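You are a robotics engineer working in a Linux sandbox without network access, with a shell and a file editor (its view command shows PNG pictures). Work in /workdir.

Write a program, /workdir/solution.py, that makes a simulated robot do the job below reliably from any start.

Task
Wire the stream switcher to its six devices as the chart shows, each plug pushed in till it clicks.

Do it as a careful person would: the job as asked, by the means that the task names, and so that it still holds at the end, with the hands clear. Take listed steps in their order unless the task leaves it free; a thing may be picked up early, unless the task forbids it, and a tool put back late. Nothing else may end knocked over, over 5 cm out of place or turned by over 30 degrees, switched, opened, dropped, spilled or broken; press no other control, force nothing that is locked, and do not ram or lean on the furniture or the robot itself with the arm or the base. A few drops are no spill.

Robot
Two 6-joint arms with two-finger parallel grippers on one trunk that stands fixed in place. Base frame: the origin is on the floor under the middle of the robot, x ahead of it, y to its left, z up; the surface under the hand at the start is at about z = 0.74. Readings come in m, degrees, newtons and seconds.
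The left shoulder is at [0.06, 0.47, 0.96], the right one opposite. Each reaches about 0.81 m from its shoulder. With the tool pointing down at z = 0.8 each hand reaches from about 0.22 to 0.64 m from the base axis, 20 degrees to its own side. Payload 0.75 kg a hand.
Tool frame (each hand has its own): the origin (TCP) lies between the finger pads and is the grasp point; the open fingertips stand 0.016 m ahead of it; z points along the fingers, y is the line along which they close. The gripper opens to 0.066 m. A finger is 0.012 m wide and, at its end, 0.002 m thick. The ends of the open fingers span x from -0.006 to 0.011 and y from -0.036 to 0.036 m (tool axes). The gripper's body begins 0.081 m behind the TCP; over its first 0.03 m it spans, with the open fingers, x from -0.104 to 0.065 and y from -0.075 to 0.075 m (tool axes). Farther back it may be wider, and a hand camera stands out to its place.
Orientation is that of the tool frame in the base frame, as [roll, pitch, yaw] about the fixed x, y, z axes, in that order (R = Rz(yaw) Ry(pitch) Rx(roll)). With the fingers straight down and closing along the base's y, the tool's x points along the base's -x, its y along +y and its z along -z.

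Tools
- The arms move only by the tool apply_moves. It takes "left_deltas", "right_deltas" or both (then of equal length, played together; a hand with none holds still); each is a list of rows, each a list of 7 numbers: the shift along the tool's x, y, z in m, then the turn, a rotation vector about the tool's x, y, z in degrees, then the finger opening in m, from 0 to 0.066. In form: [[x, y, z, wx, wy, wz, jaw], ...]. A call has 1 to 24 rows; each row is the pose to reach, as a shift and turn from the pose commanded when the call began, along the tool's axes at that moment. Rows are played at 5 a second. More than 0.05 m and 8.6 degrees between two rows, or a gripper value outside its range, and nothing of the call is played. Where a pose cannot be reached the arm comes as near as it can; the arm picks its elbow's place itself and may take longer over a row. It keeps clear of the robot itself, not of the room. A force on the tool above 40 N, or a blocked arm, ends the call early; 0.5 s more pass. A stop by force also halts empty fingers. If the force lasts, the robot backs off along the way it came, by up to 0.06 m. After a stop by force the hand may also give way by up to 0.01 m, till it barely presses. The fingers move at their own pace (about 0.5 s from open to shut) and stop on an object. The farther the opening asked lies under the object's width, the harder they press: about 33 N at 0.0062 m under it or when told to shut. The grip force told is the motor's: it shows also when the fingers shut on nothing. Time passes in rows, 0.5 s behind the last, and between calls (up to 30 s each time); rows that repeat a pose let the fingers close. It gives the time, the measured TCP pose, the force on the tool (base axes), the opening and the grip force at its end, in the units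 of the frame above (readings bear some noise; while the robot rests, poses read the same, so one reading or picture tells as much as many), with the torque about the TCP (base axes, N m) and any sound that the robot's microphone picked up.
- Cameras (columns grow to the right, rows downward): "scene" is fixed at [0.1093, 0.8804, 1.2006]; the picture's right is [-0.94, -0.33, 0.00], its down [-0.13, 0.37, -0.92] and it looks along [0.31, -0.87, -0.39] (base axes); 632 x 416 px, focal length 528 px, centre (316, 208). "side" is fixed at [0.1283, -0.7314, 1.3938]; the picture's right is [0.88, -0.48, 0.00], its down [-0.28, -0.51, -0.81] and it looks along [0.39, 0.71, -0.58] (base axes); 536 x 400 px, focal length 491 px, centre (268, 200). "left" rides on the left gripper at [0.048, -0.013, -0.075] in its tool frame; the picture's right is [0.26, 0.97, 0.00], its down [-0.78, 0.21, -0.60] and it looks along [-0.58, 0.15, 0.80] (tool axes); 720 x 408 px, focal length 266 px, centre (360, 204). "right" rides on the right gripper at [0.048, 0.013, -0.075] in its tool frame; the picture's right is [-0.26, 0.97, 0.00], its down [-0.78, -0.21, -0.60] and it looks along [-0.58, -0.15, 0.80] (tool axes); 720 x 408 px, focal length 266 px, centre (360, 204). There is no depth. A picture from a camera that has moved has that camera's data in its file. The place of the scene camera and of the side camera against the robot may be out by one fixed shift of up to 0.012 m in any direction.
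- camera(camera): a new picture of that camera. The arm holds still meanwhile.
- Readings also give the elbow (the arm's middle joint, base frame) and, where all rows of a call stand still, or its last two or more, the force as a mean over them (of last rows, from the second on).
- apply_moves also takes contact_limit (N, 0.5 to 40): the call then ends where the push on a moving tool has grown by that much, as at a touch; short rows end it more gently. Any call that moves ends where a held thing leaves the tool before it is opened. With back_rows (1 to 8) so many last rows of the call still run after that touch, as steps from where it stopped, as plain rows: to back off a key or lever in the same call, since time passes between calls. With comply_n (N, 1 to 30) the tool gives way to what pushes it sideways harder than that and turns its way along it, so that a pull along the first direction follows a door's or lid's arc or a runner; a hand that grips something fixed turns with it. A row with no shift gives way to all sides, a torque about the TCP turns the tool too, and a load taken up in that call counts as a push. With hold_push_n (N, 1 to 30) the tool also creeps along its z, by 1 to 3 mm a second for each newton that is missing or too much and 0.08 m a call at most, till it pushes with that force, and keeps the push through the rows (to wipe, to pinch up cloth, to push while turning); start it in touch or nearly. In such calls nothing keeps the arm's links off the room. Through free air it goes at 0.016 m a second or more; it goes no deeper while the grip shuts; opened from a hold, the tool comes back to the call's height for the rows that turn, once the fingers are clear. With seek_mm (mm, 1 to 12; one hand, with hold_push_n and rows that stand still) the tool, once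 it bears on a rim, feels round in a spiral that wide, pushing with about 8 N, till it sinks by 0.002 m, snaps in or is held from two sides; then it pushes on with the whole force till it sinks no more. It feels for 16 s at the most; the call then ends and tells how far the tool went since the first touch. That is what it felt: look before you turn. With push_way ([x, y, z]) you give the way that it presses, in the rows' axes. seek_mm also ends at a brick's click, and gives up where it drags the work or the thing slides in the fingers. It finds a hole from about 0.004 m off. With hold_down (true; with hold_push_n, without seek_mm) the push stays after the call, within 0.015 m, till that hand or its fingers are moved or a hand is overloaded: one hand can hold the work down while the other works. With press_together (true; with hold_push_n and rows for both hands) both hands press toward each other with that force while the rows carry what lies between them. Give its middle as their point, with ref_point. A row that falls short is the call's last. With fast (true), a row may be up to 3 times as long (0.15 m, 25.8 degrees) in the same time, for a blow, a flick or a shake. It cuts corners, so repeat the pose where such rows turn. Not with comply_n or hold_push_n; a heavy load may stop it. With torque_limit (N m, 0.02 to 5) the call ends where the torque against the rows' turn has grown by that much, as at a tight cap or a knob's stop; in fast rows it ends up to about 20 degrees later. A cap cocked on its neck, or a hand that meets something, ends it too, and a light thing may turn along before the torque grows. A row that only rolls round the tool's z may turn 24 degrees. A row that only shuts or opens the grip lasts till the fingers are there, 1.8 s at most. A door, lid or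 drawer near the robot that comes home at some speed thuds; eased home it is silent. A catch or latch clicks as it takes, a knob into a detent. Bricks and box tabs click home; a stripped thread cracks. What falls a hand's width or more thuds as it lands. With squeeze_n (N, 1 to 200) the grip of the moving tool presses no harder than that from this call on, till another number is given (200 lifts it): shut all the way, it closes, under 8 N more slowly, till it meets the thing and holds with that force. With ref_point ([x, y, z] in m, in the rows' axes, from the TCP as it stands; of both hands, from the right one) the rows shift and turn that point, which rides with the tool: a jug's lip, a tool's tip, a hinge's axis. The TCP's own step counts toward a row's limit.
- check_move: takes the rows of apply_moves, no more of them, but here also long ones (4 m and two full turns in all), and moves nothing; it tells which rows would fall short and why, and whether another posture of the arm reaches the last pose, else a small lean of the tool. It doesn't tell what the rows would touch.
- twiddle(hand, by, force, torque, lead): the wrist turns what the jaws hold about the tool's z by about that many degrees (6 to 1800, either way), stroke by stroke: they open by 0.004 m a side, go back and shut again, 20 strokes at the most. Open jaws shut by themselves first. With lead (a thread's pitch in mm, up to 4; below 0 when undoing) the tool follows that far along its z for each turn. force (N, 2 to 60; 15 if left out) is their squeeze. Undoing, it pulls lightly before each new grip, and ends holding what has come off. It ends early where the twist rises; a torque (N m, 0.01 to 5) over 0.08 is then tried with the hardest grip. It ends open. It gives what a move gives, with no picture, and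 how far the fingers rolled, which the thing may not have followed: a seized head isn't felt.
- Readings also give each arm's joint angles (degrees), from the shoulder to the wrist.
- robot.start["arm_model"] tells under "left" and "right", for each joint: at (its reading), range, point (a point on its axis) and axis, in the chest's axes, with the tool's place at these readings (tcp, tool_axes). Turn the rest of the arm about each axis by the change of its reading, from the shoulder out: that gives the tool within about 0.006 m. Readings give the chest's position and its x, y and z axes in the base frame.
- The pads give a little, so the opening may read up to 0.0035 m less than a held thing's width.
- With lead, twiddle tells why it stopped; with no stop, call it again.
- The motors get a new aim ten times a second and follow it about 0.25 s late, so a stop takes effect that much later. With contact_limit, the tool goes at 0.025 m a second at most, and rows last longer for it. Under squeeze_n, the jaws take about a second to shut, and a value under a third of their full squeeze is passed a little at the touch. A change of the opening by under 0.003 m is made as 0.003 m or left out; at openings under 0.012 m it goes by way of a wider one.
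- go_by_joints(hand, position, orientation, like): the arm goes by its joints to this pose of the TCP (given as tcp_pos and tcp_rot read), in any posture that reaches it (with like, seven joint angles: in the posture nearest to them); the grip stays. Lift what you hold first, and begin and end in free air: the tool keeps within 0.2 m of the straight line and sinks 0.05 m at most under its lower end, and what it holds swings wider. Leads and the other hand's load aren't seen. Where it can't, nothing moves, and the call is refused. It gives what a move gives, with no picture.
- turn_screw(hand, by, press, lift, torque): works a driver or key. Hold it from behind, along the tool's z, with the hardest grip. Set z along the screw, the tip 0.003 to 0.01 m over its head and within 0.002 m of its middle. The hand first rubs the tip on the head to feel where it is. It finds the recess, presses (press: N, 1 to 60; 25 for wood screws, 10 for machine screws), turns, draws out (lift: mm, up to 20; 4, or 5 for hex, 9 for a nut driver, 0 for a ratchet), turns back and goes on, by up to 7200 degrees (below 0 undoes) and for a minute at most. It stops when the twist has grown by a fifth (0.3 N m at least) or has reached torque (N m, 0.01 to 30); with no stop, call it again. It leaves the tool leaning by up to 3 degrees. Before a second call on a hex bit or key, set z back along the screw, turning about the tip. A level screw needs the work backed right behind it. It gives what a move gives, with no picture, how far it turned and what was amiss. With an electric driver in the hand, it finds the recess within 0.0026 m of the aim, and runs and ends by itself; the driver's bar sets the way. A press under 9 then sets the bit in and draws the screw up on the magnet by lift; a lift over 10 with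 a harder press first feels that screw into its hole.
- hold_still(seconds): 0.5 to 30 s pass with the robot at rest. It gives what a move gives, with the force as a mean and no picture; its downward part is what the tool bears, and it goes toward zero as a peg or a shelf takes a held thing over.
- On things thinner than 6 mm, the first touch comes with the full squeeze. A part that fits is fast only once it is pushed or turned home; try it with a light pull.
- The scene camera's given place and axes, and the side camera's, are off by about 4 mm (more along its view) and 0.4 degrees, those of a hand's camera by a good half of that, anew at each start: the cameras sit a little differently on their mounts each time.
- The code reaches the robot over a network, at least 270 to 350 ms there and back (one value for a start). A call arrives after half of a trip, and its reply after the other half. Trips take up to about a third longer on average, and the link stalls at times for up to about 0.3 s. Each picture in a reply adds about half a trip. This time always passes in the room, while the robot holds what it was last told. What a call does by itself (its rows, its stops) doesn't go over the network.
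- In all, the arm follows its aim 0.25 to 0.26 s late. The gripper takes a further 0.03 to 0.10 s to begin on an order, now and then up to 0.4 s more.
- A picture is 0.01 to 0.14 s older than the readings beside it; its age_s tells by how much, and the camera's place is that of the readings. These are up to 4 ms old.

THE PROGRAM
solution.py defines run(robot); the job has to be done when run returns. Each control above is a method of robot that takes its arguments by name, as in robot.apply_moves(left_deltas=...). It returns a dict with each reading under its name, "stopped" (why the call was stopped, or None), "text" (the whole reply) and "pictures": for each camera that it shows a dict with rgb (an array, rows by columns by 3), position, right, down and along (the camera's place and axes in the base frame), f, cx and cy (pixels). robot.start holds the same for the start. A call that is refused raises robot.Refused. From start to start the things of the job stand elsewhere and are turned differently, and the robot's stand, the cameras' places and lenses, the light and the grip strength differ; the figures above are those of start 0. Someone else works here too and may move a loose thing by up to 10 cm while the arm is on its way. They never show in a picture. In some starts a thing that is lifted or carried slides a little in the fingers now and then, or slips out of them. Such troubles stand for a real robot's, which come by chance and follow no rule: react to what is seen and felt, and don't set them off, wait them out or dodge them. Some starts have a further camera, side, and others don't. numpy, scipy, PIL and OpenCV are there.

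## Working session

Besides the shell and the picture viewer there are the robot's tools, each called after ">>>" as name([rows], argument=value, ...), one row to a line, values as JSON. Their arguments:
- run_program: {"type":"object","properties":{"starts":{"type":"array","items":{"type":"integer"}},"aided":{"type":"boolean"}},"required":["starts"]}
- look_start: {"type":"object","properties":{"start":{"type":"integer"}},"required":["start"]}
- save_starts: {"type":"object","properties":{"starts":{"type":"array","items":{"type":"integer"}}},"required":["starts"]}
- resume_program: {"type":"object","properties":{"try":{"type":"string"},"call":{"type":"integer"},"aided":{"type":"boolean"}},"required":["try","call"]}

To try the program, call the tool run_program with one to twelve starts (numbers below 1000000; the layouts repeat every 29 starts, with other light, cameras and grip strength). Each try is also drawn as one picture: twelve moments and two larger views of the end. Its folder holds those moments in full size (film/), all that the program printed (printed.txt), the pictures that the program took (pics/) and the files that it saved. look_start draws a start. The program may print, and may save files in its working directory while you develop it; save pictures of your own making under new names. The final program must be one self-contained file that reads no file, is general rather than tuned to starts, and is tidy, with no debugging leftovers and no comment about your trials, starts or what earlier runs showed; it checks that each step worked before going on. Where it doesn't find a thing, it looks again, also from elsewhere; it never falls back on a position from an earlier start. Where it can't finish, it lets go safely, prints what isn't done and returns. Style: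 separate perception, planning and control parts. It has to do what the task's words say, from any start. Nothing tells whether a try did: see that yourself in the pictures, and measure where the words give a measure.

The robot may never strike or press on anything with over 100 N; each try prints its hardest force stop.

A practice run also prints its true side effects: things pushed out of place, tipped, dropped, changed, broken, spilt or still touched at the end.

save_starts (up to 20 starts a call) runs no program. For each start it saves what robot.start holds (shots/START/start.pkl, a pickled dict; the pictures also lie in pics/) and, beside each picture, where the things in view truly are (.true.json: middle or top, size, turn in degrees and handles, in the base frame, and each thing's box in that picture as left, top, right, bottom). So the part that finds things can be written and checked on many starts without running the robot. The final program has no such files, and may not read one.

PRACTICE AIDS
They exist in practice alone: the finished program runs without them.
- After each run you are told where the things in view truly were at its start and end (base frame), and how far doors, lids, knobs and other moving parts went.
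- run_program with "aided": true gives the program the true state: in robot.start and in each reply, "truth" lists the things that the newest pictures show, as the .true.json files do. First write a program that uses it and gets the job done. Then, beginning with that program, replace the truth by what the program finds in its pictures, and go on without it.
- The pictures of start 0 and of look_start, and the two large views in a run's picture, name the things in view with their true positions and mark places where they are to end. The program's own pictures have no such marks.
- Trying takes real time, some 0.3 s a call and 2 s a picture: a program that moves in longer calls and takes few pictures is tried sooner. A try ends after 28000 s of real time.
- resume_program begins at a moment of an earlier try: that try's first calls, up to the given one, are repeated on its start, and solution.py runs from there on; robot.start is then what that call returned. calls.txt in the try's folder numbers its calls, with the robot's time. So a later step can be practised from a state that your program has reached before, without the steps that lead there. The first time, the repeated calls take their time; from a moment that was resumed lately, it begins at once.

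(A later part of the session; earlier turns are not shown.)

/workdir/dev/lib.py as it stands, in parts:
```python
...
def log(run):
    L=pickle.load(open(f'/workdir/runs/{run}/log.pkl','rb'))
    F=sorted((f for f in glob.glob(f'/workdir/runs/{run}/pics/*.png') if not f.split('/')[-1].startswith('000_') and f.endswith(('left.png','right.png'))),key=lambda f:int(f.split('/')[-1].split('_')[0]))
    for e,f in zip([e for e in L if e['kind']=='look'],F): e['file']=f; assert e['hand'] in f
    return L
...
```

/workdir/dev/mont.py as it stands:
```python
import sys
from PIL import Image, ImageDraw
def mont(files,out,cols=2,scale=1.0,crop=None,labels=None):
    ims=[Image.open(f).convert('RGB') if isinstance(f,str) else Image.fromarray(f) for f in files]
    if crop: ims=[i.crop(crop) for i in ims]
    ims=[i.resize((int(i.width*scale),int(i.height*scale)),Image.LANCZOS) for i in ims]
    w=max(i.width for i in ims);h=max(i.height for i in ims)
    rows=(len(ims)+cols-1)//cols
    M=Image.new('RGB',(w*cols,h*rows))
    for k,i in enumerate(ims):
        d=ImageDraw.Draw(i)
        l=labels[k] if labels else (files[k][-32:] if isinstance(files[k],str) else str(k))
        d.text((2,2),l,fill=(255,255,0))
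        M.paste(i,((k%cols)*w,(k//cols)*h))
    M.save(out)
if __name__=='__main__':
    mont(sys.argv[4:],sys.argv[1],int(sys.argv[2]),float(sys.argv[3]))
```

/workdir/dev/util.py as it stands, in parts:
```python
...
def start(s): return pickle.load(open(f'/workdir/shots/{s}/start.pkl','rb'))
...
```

```bash
cd /workdir && dev/sum.sh 015_start4 015_start13 | cut -c1-230
```

```text
##### 015_start4 snaps 10 steps 17  real 1657 cpu 82 calls 778
#39 spot r(472,-30,-10) z746 l r(491,-27,0)|
#65 monitor w(462,46,1) z744 s0.97 r lean34| h0 SNAP17
#107 switcher w(465,105,58) z745 s0.94 l lean28| !! #130 STOP the force on the tool passed its limit at 40 N (t
#143 spot r(492,-31,-4) z747 r r(497,-41,0)|
#164 switcher w(490,54,47) z744 s0.88 r lean40 back24| h0 h0 SNAP13
#216 switcher p(473,389,-28) z747 s0.98 l lean34| !! #225 lies over !! #237 something holds the plug off its socket THUD
#247 switcher y(461,241,-4) z747 l| h0 SNAP19
#284 router y(465,334,43) z747 l lean22| h0 SNAP16
#320 camera r(496,-44,-8) z746 l lean40| h0 SNAP16 !! #363 search red True
#363 switcher r(459,-37,-82) z747 l| !! #377 lies over !! #379 lies over !! #381 lies over h0 h0 SNAP15 !! #448 search purple False
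#454 spot b(455,-307,-6) z746 r b(515,-305,0)|
#475 power g(504,-263,-20) z746 r lean25| !! #484 lies over !! #486 lies over !! #488 lies over h0 SNAP24
#518 switcher g(529,-189,24) z746 r lean28| !! #527 lies over !! #529 lies over !! #531 lies over h0 SNAP18
#556 switcher b(514,-306,-5) z746 r| h0 h0 !! #596 the robot has let off the push !! #597 left in [ 8.8 -0.7  0.3][ 0.7 -0.1 -0.1]
#603 switcher b(545,-33,3) z763 s0.74 r gap5| !! #611 the fingers do not hold the plug by its sides
#617 switcher b(545,-33,2) z763 s0.75 r gap5| SNAP15
#642 speaker b(472,-415,-82) z746 r| h0 SNAP16 !! #709 search purple False !! #743 search purple False
  gaps b-7. b-7.6 b-0.5 g-0.1 b-1. w-0.4 g0.2 b-0.5 w-0.6 r-0.6 y-0. r-0.2 y-0.8
##### 015_start13 snaps 11 steps 54  real 3650 cpu 188 calls 1850
#41 spot r(481,-71,-0) z746 r r(506,1,0)|
#68 spot g(482,-264,-13) z747 r g(521,-296,0)|
#91 monitor w(444,2,-17) z746 r pull32| !! #103 lies over !! #105 lies over !! #107 lies over h0 SNAP20 !! #137 no aside r(541,-237,-124)
#137 switcher w(438,6,63) z743 s0.91 r| h0 SNAP20
#180 spot y(527,123,15) z746 l y(502,83,0)|
#198 spot p(419,266,-17) z745 s0.94 l lean16 p(425,45,0)| !! #207 lies over !! #209 lies over !! #211 lies over
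#220 spot p(426,37,-18) z747 s0.98 l p(425,45,0)| !! #230 lies over !! #232 lies over !! #234 lies over
#243 spot p(426,38,-16) z747 s0.96 l p(425,45,0)| !! #253 lies over !! #255 lies over !! #257 lies over
#266 spot p(427,38,-18) z747 s0.98 l p(424,45,0)| !! #276 lies over !! #278 lies over !! #280 lies over
#289 spot p(427,38,-19) z747 l p(424,45,0)| !! #298 lies over !! #300 lies over !! #302 lies over
#311 spot p(427,38,-18) z747 s0.98 l p(424,45,0)| !! #320 lies over !! #322 lies over !! #324 lies over
#333 spot p(429,44,-15) z747 s0.98 l p(424,45,0)| !! #342 lies over !! #344 lies over !! #346 lies over
#355 switcher p(426,41,-13) z747 s0.98 r lean34| h0 !! #395 STOP the arm was blocked; the commanded pose is now th !! #397 left in [ 4.1 -0.9 -1.2][ 0.1  0.2 -0.6]
#403 switcher p(518,-39,1) z763 s0.89 r gap5| !! #429 STOP the arm was blocked; the commanded pose is now th !! #438 search purple True
#441 switcher p(513,-39,-22) z747 s0.91 r| h0 !! #478 STOP the arm was blocked; the commanded pose is now th !! #480 left in [ 4.  -1.2 -0.4][ 1.1 -1.6 -1.9]
#486 switcher p(514,-42,1) z763 s0.84 r gap5| !! #515 STOP the arm was blocked; the commanded pose is now th !! #524 search purple True
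#527 switcher p(510,-31,-21) z746 s0.92 r lean34| h0 !! #565 STOP the arm was blocked; the commanded pose is now th !! #567 left in [ 3.6 -1.7 -0.3][ 0.  -1.1 -1.2]
#573 switcher p(516,-41,-1) z763 s0.83 r gap5| !! #602 STOP the arm was blocked; the commanded pose is now th
#612 switcher y(519,85,9) z746 l| h0 SNAP19
#649 router y(509,193,20) z746 l| h0 h0 h1 SNAP31
#725 spot r(520,-137,38) z746 r lean28 back28 r(406,-53,0)|
#743 spot r(417,-17,57) z746 r lean28 r(426,-45,0)|
#763 spot r(442,-18,44) z746 r r(426,-32,0)|
#781 spot r(452,-15,36) z746 r r(446,-38,0)|
#801 spot r(467,-22,36) z746 r r(446,-34,0)|
#825 spot r(467,-16,34) z746 r r(446,-28,0)|
#847 spot r(456,-7,43) z746 r r(446,-32,0)|
#871 spot r(466,-15,37) z746 r r(446,-27,0)|
#893 spot r(466,-11,37) z746 r r(446,-23,0)|
#916 spot r(468,-6,33) z746 r r(446,-17,0)|
#937 spot r(470,-1,28) z746 r r(446,-11,0)|
#959 spot r(464,8,33) z745 r r(446,-15,0)|
#981 spot r(469,1,29) z745 r r(446,-9,0)|
#1002 spot r(467,7,31) z746 r r(446,-15,0)|
#1023 spot r(464,3,36) z746 r r(446,-9,0)|
#1042 speaker b(397,-439,-27) z746 r lean22| h0 SNAP20
#1080 switcher b(506,-354,-14) z746 r| h0 SNAP24
#1119 switcher g(495,-187,13) z746 r| h0 SNAP17
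#1155 power g(526,-295,-4) z747 r lean19| h0 SNAP18 !! #1195 no aside r(464,7,34)
#1195 spot p(516,-4,-27) z747 l back24 p(404,31,0)|
#1214 spot r(468,8,40) z746 r r(520,-3,0)|
#1238 switcher p(408,30,-10) z746 r| !! #1253 lies over !! #1255 lies over !! #1257 lies over h0 !! #1286 STOP the arm was blocked; the commanded pose is now t h0 !! #1320 STOP the arm was blocked; the commanded pose is now t h-1 
#1361 spot r(518,-16,15) z746 r back12 gap4 r(483,4,0)|
#1387 switcher p(471,-33,-15) z747 s0.96 r| h0 !! #1429 STOP the arm was blocked; the commanded pose is now t !! #1433 the plug cannot be pushed home with this grip
#1444 switcher p(474,-54,-9) z747 r lean25| h0 !! #1482 STOP the arm was blocked; the commanded pose is now t h0 !! #1508 STOP the arm was blocked; the commanded pose is now t h-1 !! #1534 STOP the arm was blocked; the commanded p
#1594 mic p(387,217,72) z746 l lean25| h0 SNAP24 !! #1645 search red True
#1645 switcher r(548,-207,36) z747 r back24 pull11| h0 h0 h1 h-1 !! #1702 the robot has let off the push h1.9 SNAP26
#1723 spot r(504,3,18) z746 r back24 gap2 pull37 r(446,8,0)| !! #1734 something keeps the fingers from the plug POP !! #1775 search red True !! #1777 no route r(477,-21,-162) 0
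#1777 switcher r(520,-7,52) z748 s0.71 r lean37 back12 gap2 pull25| !! #1779 the plug is not where it was seen !! #1785 search red True !! #1785 no route r(476,-22,-162) 0
#1785 switcher r(520,-7,52) z750 s0.73 r lean37 back12 gap2 pull25| !! #1787 the plug is not where it was seen !! #1791 no route r(477,-21,-162) 0
#1791 switcher r(519,-7,52) z748 s0.70 r lean37 gap2 pull32| !! #1793 the plug is not where it was seen !! #1797 no route r(477,-22,-162) 0
#1797 switcher r(519,-7,52) z748 s0.69 r lean37 back12 gap2 pull25| !! #1799 the plug is not where it was seen !! #1805 search red True !! #1805 no route r(477,-22,-162) 0
#1805 switcher r(519,-7,52) z748 s0.71 r lean37 gap2 pull32| !! #1807 the plug is not where it was seen !! #1811 no route r(477,-21,-162) 0
#1811 switcher r(519,-7,52) z748 s0.67 r lean37 gap2 pull32| !! #1813 the plug is not where it was seen
  gaps p-22.6 (#436 swi p none OPEN) p-24.1 (#522 swi p none OPEN) p-22.8 (#609 swi p none OPEN) (#1354 swi p none OPEN) (#1739 swi r none OPEN) p-1.1 w-0.7 b-0.3 g-0.8 w-2.4 b0.1 g-0.1 y-0.2 p-0.3 y-1.1 p-1.3 w-0.7 b-0.2 g-0.6 w-
```

```bash
cd /workdir && cat dev/show.py dev/zoom.py dev/zoom2.py dev/top.py dev/util.py; ls runs/015_start4 runs/015_start4/film | head -40
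```

```text
from lib import *
# show.py cols scale run:n1,n2,.. : the first look at or after each n, whole picture
cols=int(sys.argv[1]); scale=float(sys.argv[2]); ims=[];lb=[]
for arg in sys.argv[3:]:
    run,ns=arg.split(':'); L=[e for e in log(run) if e['kind']=='look']
    for n in ns.split(','):
        e=next(e for e in L if e['n']>=int(n))
        s=sight_of(run,e); g=min(2.2,170/np.percentile(s.grey,85)); im=canvas(s,1,g)
        for c,T in e.get('plugs',[]): draw_plug(im,s,c,T,1)
        for b,T in e['boxes'].items():
            for o,sg in box_outlines(s,b,inverse(s.cam)@T): dots(im,o[1][::2],(0,255,0),1)
        ims.append(np.ascontiguousarray(im[::-1,::-1])); lb.append(run[9:]+' '+str(e['n']))
mont(ims,'/workdir/view/a.png',cols,scale,labels=lb)
from lib import *
# zoom.py run:n,n run:n,..  zoomed held crops
ims=[];lb=[]
for arg in sys.argv[1:]:
    run,ns=arg.split(':'); ns=[int(x) for x in ns.split(',')]
    for e in log(run):
        if e['kind']=='look' and e['n'] in ns:
            s=sight_of(run,e); g=min(2.2,170/np.percentile(s.grey,85)); k=2; im=canvas(s,k,g)
            for c,T in e.get('plugs',[])[-1:]: draw_plug(im,s,c,T,k)
            for b,T in e['boxes'].items():
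                for o,sg in box_outlines(s,b,inverse(s.cam)@T): dots(im,o[1][::2],(0,255,0),k)
            ims.append(im[150:560,590:850]); lb.append(run[9:]+' '+str(e['n']))
mont(ims,'/workdir/view/a.png',6,1,labels=lb)
from lib import *
ims=[];lb=[]
for arg in sys.argv[1:]:
    run,ns=arg.split(':'); L=[e for e in log(run) if e['kind']=='look']
    for n in ns.split(','):
        e=next(e for e in L if e['n']>=int(n))
        s=sight_of(run,e); g=min(2.5,190/np.percentile(s.grey,85)); k=3; im=canvas(s,k,g)
        for c,T in e.get('plugs',[])[-1:]:
            for pc in plug_pieces(c): dots(im,s.outline(pc,T,6)[1],(0,255,255),k)
            m=s.project(place(T,(-0.008,0,0)))
        x,y=int(m[0]*k),int(m[1]*k)
        ims.append(np.ascontiguousarray(im[max(0,y-210):y+170,x-120:x+120][::-1,::-1])); lb.append(run[9:]+' '+str(e['n']))
mont(ims,'/workdir/view/a.png',7,1,labels=lb)
from lib import *
# top.py run n1,n2,.. : top-down mosaic of the scan pictures up to each n (newest on top)
ims=[];lb=[]
for arg in sys.argv[1:]:
  run,ns=arg.split(':'); L=[e for e in log(run) if e['kind']=='look' and e.get('scan')]
  for n in map(int,ns.split(',')):
    x0=L[0]['boxes']['switcher'][0,3]; res=0.0012
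    X,Y=np.meshgrid(np.arange(x0+0.05,x0-0.30,-res),np.arange(0.52,-0.48,-res),indexing='ij')
    out=np.zeros(X.shape+(3,),np.uint8)
    for e in [e for e in L if e['n']<=n][-10:]:
        s=sight_of(run,e); P=place(inverse(s.cam),np.dstack([X,Y,0*X+TABLE+0.008])); px=s.project(P)
        ok=s.shows(px,s.hidden)&(P[...,2]>0.03)&(length(P)<0.40)
        g=min(2.2,170/np.percentile(s.grey,85)); im=gain(sample(s.rgb,px),g); out[ok]=im[ok]
    for d in (0,0.05,0.1,0.15,0.2): r=int((0.05+d)/res); out[r,::6]=(0,255,255)
    ims.append(out); lb.append(run[4:]+' '+str(e['n']))
mont(ims,'/workdir/view/a.png',2,1,labels=lb)
import pickle, json, glob, numpy as np, cv2
from PIL import Image
def start(s): return pickle.load(open(f'/workdir/shots/{s}/start.pkl','rb'))
def camR(p): 
    R=np.stack([p['right'],p['down'],p['along']],1); u,_,v=np.linalg.svd(R); return u@v
def proj(p,P):
    q=(np.asarray(P)-p['position'])@camR(p); return q[...,:2]/q[...,2:]*p['f']+[p['cx'],p['cy']]
def back(p,uv,z):
    uv=np.asarray(uv,float); d=np.concatenate([(uv-[p['cx'],p['cy']])/p['f'],np.ones(uv.shape[:-1]+(1,))],-1)@camR(p).T
    return p['position']+d*((z-p['position'][2])/d[...,2:])
def ortho(p,z,x0,x1,y0,y1,res):
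    X,Y=np.meshgrid(np.arange(x1,x0,-res),np.arange(y1,y0,-res),indexing='ij')
    uv=proj(p,np.stack([X,Y,0*X+z],-1)).astype(np.float32)-0.5
    return cv2.remap(p['rgb'],uv[...,0],uv[...,1],cv2.INTER_CUBIC)
def loadpic(f):
    p={k:(np.array(v) if isinstance(v,list) else v) for k,v in json.load(open(f[:-4]+'.json')).items()}
    p['rgb']=np.array(Image.open(f).convert('RGB')); return p
def runpics(run):
    out=[]
    for e in pickle.load(open(f'/workdir/runs/{run}/log.pkl','rb')):
        if e[0]=='move': last=e[4]
        if e[0]=='pic':
            h=e[1]; p=dict(e[2]['pictures'][h]); p['hand']=h
            if h in('left','right'):
                p['q']=np.array(last[h+'_joint angles']); p['jaw']=last[h+'_gripper_width']; p['tcp']=np.array(last[h+'_tcp_pos']); p['rot']=last[h+'_tcp_rot']; p['force']=last[h+'_contact_force']
            out.append(p)
    return out
def gain(im,g): return np.clip(im.astype(float)*g,0,255).astype(np.uint8)
runs/015_start4:
calls.txt
dbg.txt
film
film.png
log.pkl
pics
printed.txt
solution.py

runs/015_start4/film:
00_0s.png
01_37s.png
02_72s.png
03_112s.png
04_160s.png
05_229s.png
06_348s.png
07_478s.png
08_623s.png
09_728s.png
10_852s.png
11_996s.png
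```

```bash
cd /workdir && awk '/^== #355/,/^== #403/' runs/015_start13/dbg.txt | cut -c1-200
```

```text
== #355 switcher p(426,41,-13) z747 s0.98 r lean34 back18 gap7 pull0 
  #356 t495 lg [299.7 329.4 975.5] F[4.7, -4.7, 2.2] w66.1  
  #357 t498 rg [354.6  31.6 898.5] F[-7.8, -14.4, -0.7] w65.8  
  #358 t500 ra [379.6  52.5 814.2] F[-5.9, -18.0, 2.1] w27.7  
  look 359 {'swi': 1.0, 'cam': 1.0, 'mic': 1.0}  
    sight [425.1  42.3 747.3][ -1.4   2.3 -14. ] s0.95 seen1.00 b0.03 from [425.7  41.3 746. ][ -1.    2.3 -13.2]
  #360 t502 ra [395.2  50.4 778.5] F[-5.4, -14.6, 3.0] w27.7  
  look 361 {'swi': 1.0, 'cam': 1.0}  
    sight [424.6  42.6 747.7][ -0.4   2.  -14. ] s0.89 seen1.00 b-0.19 from [425.1  42.3 747.3][ -1.4   2.3 -14. ]
  #362 t504 ra [395.1  49.2 772.9] F[-7.2, -18.1, 3.2] w27.7  
  #363 t505 ra [404.6  50.4 764.2] F[1.2, 3.0, 3.6] w27.7  
  #364 t506 ra [404.   46.  757.9] F[3.5, 6.9, 2.1] w27.7  
  #365 t507 ra [404.1  45.9 757.9] F[2.6, 6.3, 1.6] w27.7  ['right hand out of reach, approached as far as the arm can: row 1 (row 1: joint 2 at its end (1 is at the shoulder); short by 0.003 m and 1.
  #366 t508 ra [404.2  46.  757.8] F[5.8, 14.1, 2.1] w27.4  
  #367 t510 ra [403.6  46.1 757.8] F[-2.5, -3.9, 3.4] w12.9  
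  look 368 {'swi': 1.0, 'cam': 0.96}  
    grasped [-12.9  -0.3  22.9][-179.4  -35.5  179.2] s0.89 b-0.21 sd0.2 from [-11.1   1.4  20.4][ 179.4  -36.3 -179.4]
  #369 t512 ra [404.1  42.2 780.5] F[7.2, 19.6, -6.0] w12.9  
  look 370 {'swi': 1.0, 'cam': 0.97}  held [-12.8  -0.3  22.7][-179.8  -35.   179.6] s0.80 b-0.16
  #371 t515 ra [467.4 -37.1 808.1] F[7.6, 11.6, -4.6] w12.9  
  look 372 {'swi': 0.99, 'mic': 0.98, 'mon': 0.89, 'spe': 1.0}  held [-11.   -0.1  19.9][ 179.1  -35.5 -179.4] s0.94 b-0.16 slid
  #373 t517 ra [468.7 -51.4 788.7] F[5.1, 10.0, -3.6] w12.9  
  look 374 {'swi': 1.0} [544.5 -57.3   0.1] held [-10.9   0.1  19.9][ 179.1  -36.  -179.8] s1.00 b-0.19
  #375 t520 ra [490.6 -37.9 777.3] F[-6.6, -8.0, 3.3] w12.9  
  look 376 {'swi': 0.98} [544.5 -57.2   0.1] held [-10.8   0.1  19.8][ 179.3  -36.  -179.8] s1.00 b-0.15
  #377 t524 ra [491.6 -37.7 774.1] F[-6.6, -10.4, 3.4] w12.9  
  #378 t526 ra [491.2 -36.2 771.7] F[-7.5, -9.3, 3.1] w12.9  
   lined h0.0 [-2.9  0.3 -0.8][-0.2 -0.1  0. ]
  #379 t528 ra [494.  -36.1 772.2] F[-11.5, -13.6, 5.7] w12.9  
    push ff0 [-0.1  0.5 -0.6][-0.3  0.1  0.1] u[2.8 0.2]
  look 380 {'swi': 1.0} [544.5 -57.1   0.1] held [-10.8   0.1  19.7][ 179.2  -36.1 -179.7] s1.00 b-0.15
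  #381 t529 ra [494.  -36.  772.3] F[-12.6, -12.6, 4.4] w12.9  
    push ff0 [-0.1  0.3 -0.5][-0.3  0.3 -0.2] u[ 0.  -0.1]
  #382 t530 ra [497.7 -36.7 772.9] F[-5.9, -4.6, 3.2] w12.9  
    push ff2 [ 3.6 -0.2  0.5][-0.  -0.2  0.1] u[ 3.7 -0.5]
  look 383 {'swi': 0.97} [544.4 -57.2   0.1] held [-9.5  0.3 18.3][ 176.9  -38.7 -178.7] s0.83 b-0.17 slid
  #384 t532 ra [500.7 -36.5 770. ] F[-2.6, 6.9, 3.1] w12.9  
    push ff2 [ 5.1  0.3 -1.2][-0.1 -0.2 -0.4] u[3.4 0.5]
  look 385 {'swi': 1.0} [544.7 -57.    0.1] held [-9.3  0.2 17.9][ 176.   -39.9 -177.8] s0.87 b-0.21
  #386 t534 ra [500.8 -36.6 769.4] F[-6.0, 2.7, 6.6] w12.9  
    push ff2 [ 4.9 -0.  -1.5][-0.2  0.2 -0.6] u[0.3 0.3]
  #387 t535 ra [500.9 -36.7 769.3] F[-12.8, -5.5, 6.2] w12.9  
    push ff4 [ 4.9 -0.1 -1.5][-0.3  0.1 -0.5] u[0.3 0.2]
  #388 t536 ra [500.9 -36.8 769.2] F[-13.2, -3.9, 7.2] w12.9  
    push ff6 [ 4.9 -0.1 -1.6][-0.3  0.2 -0.5] u[0.3 0.1]
  #389 t538 ra [500.9 -37.  769.3] F[-17.0, -6.7, 4.5] w12.9  
    push ff8 [ 4.9 -0.4 -1.6][-0.3  0.2 -0.5] u[ 0.3 -0.1]
  #390 t539 ra [500.9 -37.1 769.2] F[-15.1, -3.5, 5.1] w12.9  
    push ff10 [ 4.9 -0.5 -1.6][-0.3  0.2 -0.6] u[ 0.3 -0.2]
  #391 t540 ra [500.9 -37.4 769.1] F[-24.6, -9.8, 5.0] w12.9  
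    push ff12 [ 4.9 -0.8 -1.8][-0.3  0.2 -0.6] u[ 0.3 -0.5]
  #392 t542 ra [500.9 -37.5 769.1] F[-20.0, -2.4, 4.5] w12.9  
    push ff14 [ 4.9 -0.9 -1.9][-0.3  0.3 -0.6] u[ 0.3 -0.6]
  #393 t543 ra [501.  -37.6 769. ] F[-24.2, -4.0, 3.5] w12.9  
    push ff16 [ 5. -1. -2.][-0.3  0.3 -0.6] u[ 0.4 -0.7]
  #394 t544 ra [501.  -37.8 769. ] F[-21.8, 2.6, 4.1] w12.9  
    push ff18 [ 5.  -1.4 -2. ][-0.1  0.3 -0.8] u[ 0.4 -1.1]
  #395 t546 ra [500.6 -36.5 769.7] F[1.8, 1.6, 0.5] w12.9 STOP 2 (right hand): the arm was blocked; the commanded pose is now the measured one 
!! #395 stopped in row 2 (right hand): the arm was blocked; the commanded pose is now the measured
  #396 t547 ra [496.1 -40.5 770.5] F[13.2, 13.4, -5.0] w12.9  
  look 397 {'swi': 0.95} [541.8 -58.6   1.4] held [-9.   0.4 18.4][ 176.3  -40.8 -178.8] s0.83 b-0.18
!! #397 left in [ 4.1 -0.9 -1.2][ 0.1  0.2 -0.6]
  #398 t549 ra [485.1 -36.7 765.6] F[4.7, 6.3, -3.5] w24.9  
  #399 t551 ra [457.7 -41.5 790.8] F[6.6, 9.6, -4.7] w24.9  
  #400 t552 ra [440.1 -37.6 884.1] F[0.1, -0.4, -4.2] w65.5  
  #401 t554 rg [417.5 -39.3 898.4] F[-9.6, -11.8, -1.3] w65.5  
  #402 t556 ra [470.4 -37.8 845.5] F[7.7, 7.5, -0.8] w65.5  
  look 403 {'swi': 1.0, 'mic': 1.0, 'mon': 1.0, 'spe': 1.0}  
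??  #403 swi p [-22.6  -0.2  -0.4][ 0.7  1.4 -0.4] s0.89 seen1.00 
== #403 switcher p(518,-39,1) z763 s0.89 r lean31 back18 gap5 pull0 
```

```bash
cd /workdir && awk '/^== #216/,/^== #247/' runs/015_start4/dbg.txt | cut -c1-200
```

```text
== #216 switcher p(473,389,-28) z747 s0.98 l lean34 back18 gap7 pull0 
  #217 t292 la [432.1 410.7 811.4] F[1.5, -0.9, 3.1] w27.6  
  look 218 {'cam': 1.0}  
    sight [472.2 389.4 747.1][  2.    1.8 -27.8] s1.00 seen1.00 b-0.04 from [473.2 388.9 746.3][  0.7   1.6 -28.1]
  #219 t294 la [445.2 404.7 776.2] F[-5.1, 0.5, 4.3] w27.6  
  look 220 {'cam': 1.0}  
    sight [470.8 389.6 748. ][  0.2   1.8 -28.1] s0.96 seen1.00 b-0.06 from [472.2 389.4 747.1][  2.    1.8 -27.8]
  #221 t295 la [453.7 398.5 760.8] F[-3.5, 1.1, 5.1] w27.6  
  #222 t296 la [454.  397.7 760.4] F[-4.0, 2.0, 4.0] w12.9  
  look 223 {'swi': 1.0, 'cam': 1.0}  
    grasped [-9.8  0.2 23.4][179.4 -35.3 180. ] s0.89 b0.18 sd0.4 from [-8.2  0.5 21.1][-179.9  -36.3  180. ]
  #224 t299 la [455.  397.8 785.5] F[4.9, 0.1, -7.1] w12.9  
  look 225 {'swi': 1.0, 'cam': 1.0}  held [-9.7 -0.  23. ][ 179.6  -34.6 -179.2] s0.93 b0.30
!! #225 lies over
  #226 t302 la [431.8 407.7 786.4] F[6.4, -1.1, -5.9] w12.9  
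  look 227 {'swi': 1.0, 'cam': 1.0, 'mon': 0.71}  held [-9.6  0.2 23.1][ 179.9  -35.4 -179.6] s0.91 b0.36
  #228 t305 la [442.8 329.6 814.1] F[-5.0, 3.4, 2.4] w12.9  ['left hand out of reach, approached as far as the arm can: row 7 (row 7: joint 6 at its end (1 is at the shoulder); short by 0.013 m and 1.
  look 229 {'swi': 1.0, 'rou': 1.0, 'cam': 1.0, 'mon': 0.3}  held [-9.8  0.  23.1][ 179.3  -35.  -179.2] s1.00 b0.30
  #230 t306 la [446.9 336.4 799.8] F[-5.7, 0.1, 3.3] w12.9  
  look 231 {'swi': 1.0} [550.9  28.    0. ] held [-9.8  0.1 23.1][ 179.5  -35.  -179.5] s0.93 b0.29
  #232 t309 la [467.6 321.5 783. ] F[-5.9, 2.6, 2.6] w12.9  
  look 233 {'swi': 1.0} [550.8  28.   -0. ] held [-9.7  0.1 23.1][ 179.6  -35.4 -179.4] s0.98 b0.35
  #234 t311 la [467.8 321.7 783. ] F[-4.9, 2.9, 2.7] w12.9  ['left hand out of reach, approached as far as the arm can: row 1 (row 1: joint 6 at its end (1 is at the shoulder); short by 0.008 m and 1.
  #235 t313 la [434.6 328.7 773.7] F[5.0, -1.7, -5.1] w12.9  ['left hand out of reach, approached as far as the arm can: row 6 (row 6: joint 4, 6 at its end (1 is at the shoulder); short by 0.003 m an
  #236 t314 la [431.9 328.8 773.5] F[7.3, -1.7, -4.1] w12.9  ['left hand out of reach, approached as far as the arm can: row 1 (row 1: joint 4, 6 at its end (1 is at the shoulder); short by 0.005 m an
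  #237 t315 la [420.5 330.8 773.7] F[6.4, -0.9, -1.8] w12.9  ['left hand out of reach, approached as far as the arm can: row 3 (row 3: joint 4, 6 at its end (1 is at the shoulder); short by 0.005 m an
!! #237 something holds the plug off its socket
  #238 t321 la [678.7 665.4 831.7] F[14.7, 8.6, -3.5] w12.9  
  #239 t322 la [689.3 672.5 829.5] F[15.9, 8.7, -4.7] w12.9  
  #240 t324 la [690.8 676.6 803.4] F[-10.7, -5.3, 3.7] w12.9  
  #241 t325 la [690.7 672.7 804.5] F[4.7, 2.7, 0.6] w12.9  
  #242 t326 la [690.  672.3 803.4] F[6.4, 3.2, 0.0] w12.9  
  #243 t327 la [689.9 672.  803.3] F[1.1, -0.5, 1.2] w24.8  
  #244 t329 la [664.3 683.  819.1] F[14.1, 7.1, -4.1] w24.8  ['heard: thud, thud']
  #245 t330 la [623.6 702.9 887.8] F[11.4, 7.3, -3.5] w66.1  
  map y(461,240,-5) y(466,311,-3) r(463,-99,-10) r(497,-40,-2) p(507,451,-27) p(450,353,0) b(448,-376,-4) b(454,-306,-5) g(503,-262,-19) g(527,-196,-19) | purple yrgb
  #246 t333 lg [429.8 460.2 901.2] F[8.2, 0.8, -1.3] w66.1  
  look 247 {'rou': 1.0}  
  map y(461,322,-1)* y(461,241,-4)* r(463,-99,-10) r(497,-40,-2) b(448,-376,-4) b(454,-306,-5) g(503,-262,-19) g(527,-196,-19) | yellow rpgb
== #247 switcher y(461,241,-4) z747 s1.00 l lean31 back18 gap7 pull0 
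```

```bash
cd /workdir/dev && cat > /tmp/c.py <<'E'
from lib import *
run=sys.argv[1]; a,b=int(sys.argv[2]),int(sys.argv[3])
L=pickle.load(open(f'/workdir/runs/{run}/log.pkl','rb'))
for e in L:
    if e['kind']=='call' and a<=e['n']<=b:
        r=e['reply']; h=e['args'].get('hand') or ('left' if 'left_deltas' in e['args'] else 'right')
        rows=e['args'].get(h+'_deltas')
        print(e['n'],h,r[h+'_joint angles'],r[h+'_tcp_pos'],r[h+'_tcp_rot'],'aim',(e['aim'][h][:3,3]*1e3).round(0),len(rows) if rows else '', np.round(rows[-1],3) if rows else '')
        ex=[l for l in r['text'].split('\n') if 'reach' in l or 'allow' in l or 'stopped' in l]
        if len(sys.argv)>4: print('     ',ex)
E
cp /tmp/c.py c.py; python3 c.py 015_start4 224 238 v; python3 -c "
from lib import *
st=start(4); print(st['arm_model']['left']['range'])"
```

```text
224 left [4.3, 20.9, 0.0, 133.0, 113.5, 14.4, -137.0] [0.4531, 0.395, 0.7846] [178.2, 34.3, 148.6] aim [459. 392. 765.] 5 [-0.015  0.002 -0.027 -0.669 -0.272 -0.564  0.   ]
      ["left joints allow a turn about the tool's z of: [40.0, -310.0]"]
226 left [2.3, 18.6, 0.0, 138.3, 120.0, 16.9, -145.7] [0.4297, 0.4048, 0.7854] [178.3, 34.7, 148.5] aim [456. 394. 795.] 8 [ 0.021 -0.001 -0.014  0.042  0.089 -0.039  0.   ]
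      ["left joints allow a turn about the tool's z of: [30.0, -320.0]"]
228 left [20.2, 15.4, 0.0, 134.0, 171.5, 5.3, -175.2] [0.4407, 0.3269, 0.8133] [178.2, 35.8, 155.3] aim [434. 406. 794.] 21 [ -0.202  -0.296   0.097 -15.382  -1.108 -24.012   0.   ]
      ['left hand out of reach, approached as far as the arm can: row 7 (row 7: joint 6 at its end (1 is at the shoulder); short by 0.013 m and 1.0 degrees)', "left joints allow a turn about the tool's z of: [10.0, -350.0]"]
230 left [18.5, 18.2, 0.0, 133.7, 164.6, 7.4, -170.2] [0.4436, 0.3347, 0.7988] [178.2, 35.3, 154.9] aim [476.  38. 823.] 1 [ 0.009  0.013  0.011 -0.234  0.39   0.171  0.   ]
      ["left joints allow a turn about the tool's z of: [10.0, -350.0]"]
232 left [20.0, 23.8, 0.0, 128.2, 172.2, 7.4, -176.1] [0.4645, 0.3194, 0.7822] [178.3, 35.3, 155.4] aim [476.  51. 808.] 8 [-0.011 -0.008  0.029 -0.125 -0.027 -0.156  0.   ]
      ["left joints allow a turn about the tool's z of: [0.0, -350.0]"]
234 left [20.0, 23.8, 0.0, 128.2, 172.2, 7.4, -176.1] [0.4647, 0.3194, 0.7823] [178.3, 35.3, 155.4] aim [502.  42. 791.] 21 [ 0.056 -0.105 -0.034 -1.221  3.722 -7.296  0.   ]
      ['left hand out of reach, approached as far as the arm can: row 1 (row 1: joint 6 at its end (1 is at the shoulder); short by 0.008 m and 1.0 degrees)', "left joints allow a turn about the tool's z of: [0.0, -350.0]"]
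235 left [20.5, 22.2, 0.0, 133.5, 171.5, 8.0, -174.0] [0.4315, 0.3266, 0.773] [179.6, 32.2, 156.6] aim [434. -61. 785.] 10 [ 0.039 -0.015 -0.018  0.822  3.647 -0.976  0.   ]
      ['left hand out of reach, approached as far as the arm can: row 6 (row 6: joint 4, 6 at its end (1 is at the shoulder); short by 0.003 m and 0.0 degrees)', "left joints allow a turn about the tool's z of: [0.0, -350.0]"]
236 left [20.7, 21.9, 0.0, 134.0, 172.2, 8.1, -174.3] [0.4288, 0.3268, 0.7728] [179.9, 32.1, 157.0] aim [392. -80. 779.] 7 [ 0.024 -0.007 -0.011 -0.906  2.556 -0.41   0.   ]
      ['left hand out of reach, approached as far as the arm can: row 1 (row 1: joint 4, 6 at its end (1 is at the shoulder); short by 0.005 m and 0.0 degrees)', "left joints allow a turn about the tool's z of: [0.0, -350.0]"]
237 left [21.1, 20.9, 0.0, 136.4, 174.5, 9.3, -176.2] [0.4174, 0.3287, 0.7729] [179.9, 32.0, 157.0] aim [367. -90. 778.] 6 [ 0.011 -0.004 -0.006  0.274  0.718  0.105  0.   ]
      ['left hand out of reach, approached as far as the arm can: row 3 (row 3: joint 4, 6 at its end (1 is at the shoulder); short by 0.005 m and 0.0 degrees)', "left joints allow a turn about the tool's z of: [0.0, -350.0]"]
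238 left [-28.0, 60.5, 0.0, 44.3, 42.3, 62.3, -88.4] [0.6783, 0.6637, 0.8299] [173.3, 40.9, 133.2] aim [354. -95. 778.] 24 [ -0.135   0.417  -0.007   5.618 -10.626  18.62    0.   ]
      ["left joints allow a turn about the tool's z of: [80.0, -260.0]"]
[[-175.0, 175.0], [-104.0, 70.0], [0.0, 0.0], [2.0, 178.0], [-175.0, 175.0], [-105.0, 126.0], [-175.0, 175.0]]
```

```bash
cd /workdir/dev && python3 c.py 015_start13 378 396; python3 zoom2.py 015_start13:374,380,383,385,397,403
```

```text
378 right [55.6, 54.1, 0.0, 66.8, -47.2, 42.7, 82.1] [0.4888, -0.0196, 0.7796] [-179.5, 39.5, -175.3] aim [495. -15. 791.] 8 [0.001 0.001 0.001 0.135 0.113 0.019 0.   ]
379 right [55.4, 54.4, 0.0, 66.0, -46.7, 43.1, 81.2] [0.4917, -0.0196, 0.7801] [-179.3, 39.3, -175.1] aim [495. -14. 790.] 4 [-0.005 -0.001  0.003  0.013 -0.013  0.049  0.   ]
381 right [55.4, 54.4, 0.0, 66.0, -46.6, 43.1, 81.2] [0.4917, -0.0195, 0.7801] [-179.3, 39.3, -175.3] aim [501. -14. 790.] 1 [ 0.     0.     0.    -0.06  -0.131 -0.116  0.   ]
382 right [55.0, 54.4, 0.0, 66.0, -47.1, 42.5, 81.3] [0.4952, -0.0201, 0.7807] [-179.6, 39.7, -175.2] aim [501. -14. 790.] 2 [-0.005 -0.005  0.002  0.338 -0.245  0.5    0.   ]
384 right [55.1, 54.2, 0.0, 68.3, -52.5, 39.3, 87.2] [0.4971, -0.0189, 0.7778] [178.1, 42.2, -176.2] aim [506. -19. 792.] 1 [-0.002  0.     0.003 -1.885 -2.486  0.377  0.   ]
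386 right [55.2, 54.1, 0.0, 69.2, -54.4, 38.4, 88.8] [0.4969, -0.0187, 0.7768] [177.9, 42.9, -175.8] aim [509. -19. 791.] 1 [-0.001 -0.     0.003 -0.681 -1.064 -0.438  0.   ]
387 right [55.2, 54.1, 0.0, 69.3, -54.5, 38.3, 88.9] [0.4969, -0.0188, 0.7767] [178.0, 43.0, -175.6] aim [512. -19. 789.] 2 [-0.005 -0.006  0.002  0.436 -0.243  0.487  0.   ]
388 right [55.1, 54.1, 0.0, 69.3, -54.5, 38.3, 88.8] [0.4969, -0.0189, 0.7766] [178.0, 42.9, -175.6] aim [518. -24. 791.] 2 [-0.006 -0.006  0.003  0.446 -0.251  0.486  0.   ]
389 right [55.1, 54.0, 0.0, 69.4, -54.5, 38.3, 88.9] [0.4969, -0.0191, 0.7766] [178.0, 42.9, -175.6] aim [524. -29. 792.] 2 [-0.006 -0.006  0.003  0.448 -0.251  0.484  0.   ]
390 right [55.1, 54.0, 0.0, 69.4, -54.5, 38.3, 88.9] [0.4969, -0.0192, 0.7766] [178.0, 42.9, -175.7] aim [530. -35. 794.] 2 [-0.006 -0.006  0.003  0.451 -0.252  0.483  0.   ]
391 right [55.1, 54.0, 0.0, 69.4, -54.6, 38.3, 89.0] [0.4969, -0.0194, 0.7764] [178.0, 42.9, -175.7] aim [536. -40. 796.] 2 [-0.006 -0.006  0.003  0.453 -0.252  0.481  0.   ]
392 right [55.1, 54.0, 0.0, 69.3, -54.3, 38.3, 88.6] [0.497, -0.0196, 0.7764] [178.1, 42.8, -175.6] aim [542. -46. 798.] 2 [-0.006 -0.006  0.003  0.455 -0.253  0.48   0.   ]
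393 right [55.1, 54.0, 0.0, 69.4, -54.4, 38.3, 88.7] [0.4971, -0.0197, 0.7763] [178.0, 42.8, -175.7] aim [548. -51. 800.] 2 [-0.006 -0.006  0.003  0.458 -0.254  0.478  0.   ]
394 right [55.1, 54.0, 0.0, 69.4, -54.3, 38.3, 88.9] [0.4971, -0.0199, 0.7763] [177.7, 42.8, -176.1] aim [554. -57. 802.] 2 [-0.006 -0.006  0.003  0.46  -0.255  0.476  0.   ]
395 right [55.2, 54.1, 0.0, 69.1, -54.2, 38.5, 88.9] [0.4967, -0.0186, 0.7771] [177.7, 42.8, -176.2] aim [560. -63. 803.] 2 [-0.006 -0.006  0.003  0.462 -0.254  0.475  0.   ]
396 right [55.4, 52.6, 0.0, 72.7, -57.9, 36.6, 92.6] [0.4916, -0.0221, 0.7776] [177.0, 43.7, -175.7] aim [502. -12. 796.] 4 [ 0.014  0.005 -0.012 -0.905  0.098 -0.614  0.   ]
```

View /workdir/view/a.png

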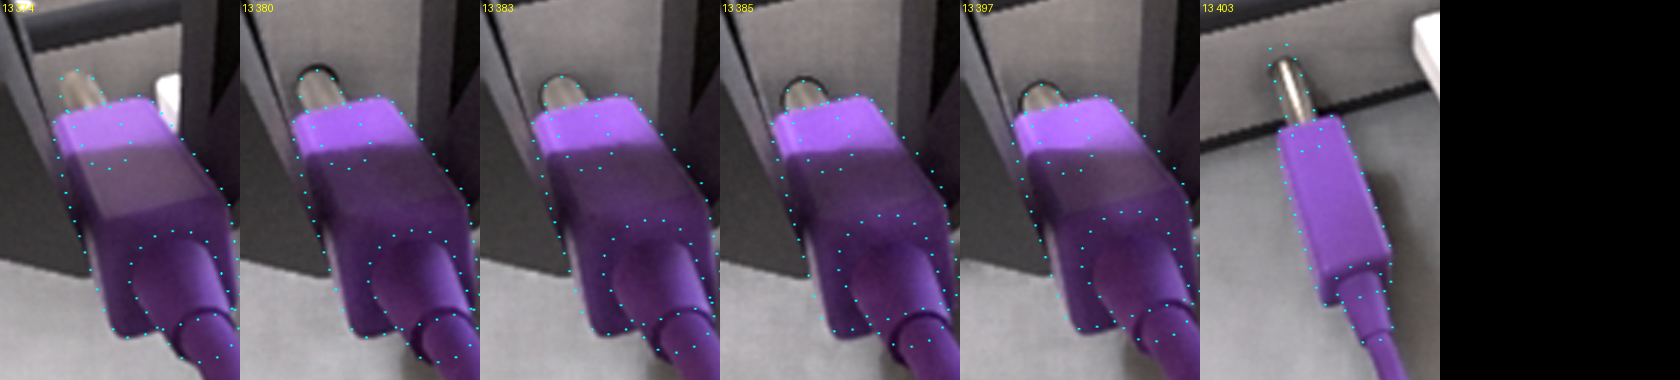

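```bash
cd /workdir && awk '/^== #441/,/^== #486/' runs/015_start13/dbg.txt | grep -v '^  #' | sed -n '6,40p' | cut -c1-170; echo; awk '/^== #1238/,/^== #1361/' runs/015_start13/dbg.txt | grep -v '^  #' | sed -n '14,60p' | cut -c1-170
```

```text
  look 452 {'swi': 0.94}  
    grasped [-7.8 -0.7 23.1][ 178.6  -31.3 -178.9] s0.83 b-0.10 sd0.2 from [-6.9 -2.1 23.7][177.  -32.7 179.9]
  look 454 {'swi': 0.99}  held [-7.5 -0.5 22.7][ 178.4  -31.3 -178.9] s0.89 b0.18
  look 456 {'swi': 1.0, 'mic': 0.98, 'mon': 0.87}  held [-6.3 -0.2 20.4][ 179.2  -32.1 -178.7] s0.97 b-0.07 slid
  look 458 {'swi': 1.0} [544.7 -57.    0.1] held [-6.2 -0.3 20.2][ 178.9  -32.3 -178.5] s0.92 b-0.08
  look 460 {'swi': 0.97} [544.8 -57.    0.1] held [-6.2 -0.2 20.1][ 178.8  -32.4 -178.9] s0.96 b-0.02
   lined h0.0 [-4.4  0.3 -0.3][ 0.1 -0.  -0.1]
    push ff0 [ 1.4 -0.5  0.4][ 0.1 -0.1 -0.1] u[ 5.7 -0.8]
  look 463 {'swi': 1.0} [544.5 -57.4   0.2] held [-5.3  0.1 19. ][ 177.2  -34.2 -178.7] s0.96 b-0.12 slid
    push ff0 [ 4.5  0.4 -1.3][-0.  -0.1 -0.2] u[4.2 0.3]
  look 465 {'swi': 0.98} [544.7 -56.8   0.1] held [-5.1  0.  18.6][ 176.1  -35.1 -178.1] s0.81 b-0.12
    push ff0 [ 4.7 -0.6 -2.1][-0.2  0.1 -0.3] u[ 0.9 -0. ]
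    push ff0 [ 4.8 -0.6 -2. ][-0.2  0.  -0.3] u[ 0.9 -0. ]
    push ff2 [ 4.8 -0.7 -2.1][-0.2  0.  -0.3] u[ 0.9 -0.1]
    push ff4 [ 4.7 -0.8 -2.2][-0.2  0.1 -0.3] u[ 0.9 -0.2]
    push ff6 [ 4.8 -1.  -2.3][-0.2  0.  -0.3] u[ 0.9 -0.5]
    push ff8 [ 4.9 -1.1 -2.4][-0.3  0.1 -0.2] u[ 1.1 -0.5]
    push ff10 [ 4.9 -1.3 -2.4][-0.3  0.2 -0.3] u[ 1.1 -0.8]
    push ff12 [ 5.1 -1.4 -2.5][-0.1  0.3 -0.4] u[ 1.3 -0.8]
    push ff14 [ 5.2 -1.6 -2.6][-0.1  0.3 -0.4] u[ 1.4 -1. ]
    push ff16 [ 5.2 -1.5 -2.6][-0.1  0.3 -0.3] u[ 1.4 -0.9]
    push ff18 [ 5.3 -1.7 -2.7][-0.2  0.3 -0.3] u[ 1.4 -1.2]
    push ff20 [ 5.4 -1.9 -2.7][-0.1  0.3 -0.4] u[ 1.6 -1.3]
!! #478 stopped in row 1 (right hand): the arm was blocked; the commanded pose is now the measured
  look 480 {'swi': 0.96} [539.7 -60.8   2.7] held [-5.1  0.1 18.4][ 177.5  -34.3 -179.1] s0.87 b-0.10
!! #480 left in [ 4.  -1.2 -0.4][ 1.1 -1.6 -1.9]
  look 486 {'swi': 1.0, 'mic': 0.99, 'spe': 1.0}  
??  #486 swi p [-24.1   0.5  -0.2][ 1.   0.5 -1.6] s0.84 seen1.00 
== #486 switcher p(514,-42,1) z763 s0.84 r lean31 back18 gap5 pull0 

  look 1259 {'swi': 1.0, 'mic': 0.98, 'mon': 1.0, 'spe': 1.0}  held [-13.5  -0.3  21.8][179. -32. 180.] s1.00 b0.42
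  look 1261 {'swi': 1.0} [544.2 -60.4   0. ] held [-14.1  -0.3  21.1][179.4 -28.9 179.7] s0.83 b0.25
  look 1263 {'swi': 1.0} [544.2 -60.4  -0. ] held [-13.7  -0.3  20.8][ 179.3  -28.6 -179.8] s0.91 b0.49
   lined h0.0 [-3.3 -0.5  0.3][ 0.2  0.1 -0.1]
    push ff0 [1.8 0.2 0.3][ 0.2  0.  -0. ] u[5.1 0.8]
  look 1267 {'swi': 1.0} [544.1 -60.4   0.1] held [-14.3  -0.5  21.2][179.6 -29.3 179.5] s0.84 b0.12
    push ff0 [ 4.1 -0.7 -1.2][-0.3  0.3  0. ] u[ 1.5 -1.1]
  look 1269 {'swi': 1.0} [544.2 -60.4   0.1] held [-14.2  -0.5  21.3][179.4 -30.  179.6] s0.83 b0.17
    push ff0 [ 5.7 -0.2 -1.5][-0.1  0.5 -0.2] u[1.8 0.6]
    push ff0 [ 6.1 -0.3 -1.4][-0.1  0.3 -0.2] u[2.1 0.5]
    push ff2 [ 7.6 -0.6 -1.7][ 0.1  0.2 -0.1] u[3.7 0.2]
    push ff2 [ 9.4 -0.5 -1.8][ 0.1  0.2 -0.2] u[5.5 0.2]
    push ff2 [10.4 -0.6 -1.8][ 0.   0.3 -0.1] u[6.5 0.2]
  look 1275 {'swi': 1.0} [544.4 -60.6   0.1] held [-13.7  -0.6  21.4][ 177.3  -34.5 -179.3] s0.84 b0.27 slid
    push ff2 [10.4  0.  -3.4][-0.4  0.6 -0.7] u[0.6 1. ]
    push ff4 [10.5  0.1 -3.4][-0.3  0.3 -0.5] u[0.8 1.1]
    push ff6 [10.5 -0.1 -3.4][-0.3  0.3 -0.5] u[0.8 0.9]
    push ff8 [10.5 -0.3 -3.4][-0.3  0.3 -0.4] u[0.8 0.7]
    push ff10 [10.3 -0.5 -3.6][-0.3  0.4 -0.4] u[0.8 0.4]
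    push ff12 [10.3 -0.5 -3.6][-0.1  0.4 -0.3] u[0.8 0.4]
    push ff14 [10.3 -0.8 -3.6][-0.1  0.4 -0.3] u[0.8 0.1]
    push ff16 [10.3 -0.9 -3.7][-0.1  0.5 -0.3] u[0.8 0.1]
    push ff18 [10.7 -1.3 -3.5][-0.2  0.5 -0.3] u[ 1.2 -0.3]
    push ff20 [10.6 -1.4 -3.5][-0.2  0.6 -0.3] u[ 1.2 -0.5]
!! #1286 stopped in row 2 (right hand): the arm was blocked; the commanded pose is now the measured
  look 1288 {'swi': 1.0} [541.9 -62.3   0.7] held [-14.7  -0.5  23.5][179.2 -31.5 178.7] s0.85 b0.24 slid
  look 1290 {'swi': 1.0} [540.7 -61.9   2.1] held [-13.1  -0.   21.4][179.3 -31.4 179.3] s0.94 b0.26 slid
  look 1292 {'swi': 1.0} [540.2 -62.4   2.2] held [-12.8   0.1  20.9][179.9 -31.5 179.4] s0.92 b0.36
   lined h-0.0 [-5.   1.6 -0.7][-0.2 -0.1 -0.1]
    push ff0 [ 0.3  0.2 -0.6][-0.1 -0.1  0.1] u[ 5.3 -1.3]
  look 1298 {'swi': 1.0} [539.5 -62.4   2. ] held [-12.    0.2  19.8][-179.9  -32.1  179.8] s0.92 b0.29 slid
    push ff0 [ 1.6 -0.3  0.5][ 0.1 -0.1 -0.1] u[ 1.9 -0.4]
  look 1300 {'swi': 1.0} [539.6 -62.4   2. ] held [-11.1   0.4  18.7][ 179.8  -33.9 -179.7] s0.92 b0.30 slid
    push ff0 [ 2.9  0.  -0.2][ 0.1  0.4 -0.4] u[2.9 0.3]
  look 1302 {'swi': 1.0} [539.6 -62.2   2. ] held [-10.1   0.5  17.7][ 178.5  -35.8 -178.9] s0.96 b0.29 slid
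    push ff0 [ 4.2 -0.1 -1.4][-0.3  0.2 -0.5] u[2.7 0.4]
  look 1304 {'swi': 1.0} [539.6 -62.3   2. ] held [-10.    0.3  17.5][ 177.6  -36.7 -178.2] s0.93 b0.21
    push ff0 [ 4.1 -0.1 -1.5][-0.2  0.2 -0.6] u[0.1 0.4]
    push ff2 [ 4.1 -0.1 -1.6][-0.3  0.2 -0.5] u[0.1 0.3]
    push ff4 [ 4.1 -0.3 -1.6][-0.3  0.2 -0.5] u[0.1 0.1]
    push ff6 [ 4.2 -0.3 -1.6][-0.2  0.2 -0.6] u[0.2 0.1]
    push ff8 [ 4.4 -0.3 -1.7][-0.1  0.2 -0.5] u[0.4 0.1]
    push ff10 [ 4.8 -0.6 -1.6][-0.2  0.2 -0.4] u[ 0.8 -0.2]
    push ff12 [ 6.5 -0.4 -1.3][ 0.1  0.1 -0.3] u[ 2.5 -0. ]
    push ff12 [ 7.  -0.5 -1.2][ 0.1  0.1 -0.4] u[ 3.  -0.1]
    push ff14 [ 8.5 -0.6 -0.8][ 0.2  0.2 -0.1] u[ 4.5 -0.2]
    push ff14 [10.  -0.8 -0.4][0.1 0.2 0. ] u[ 6.  -0.4]
```

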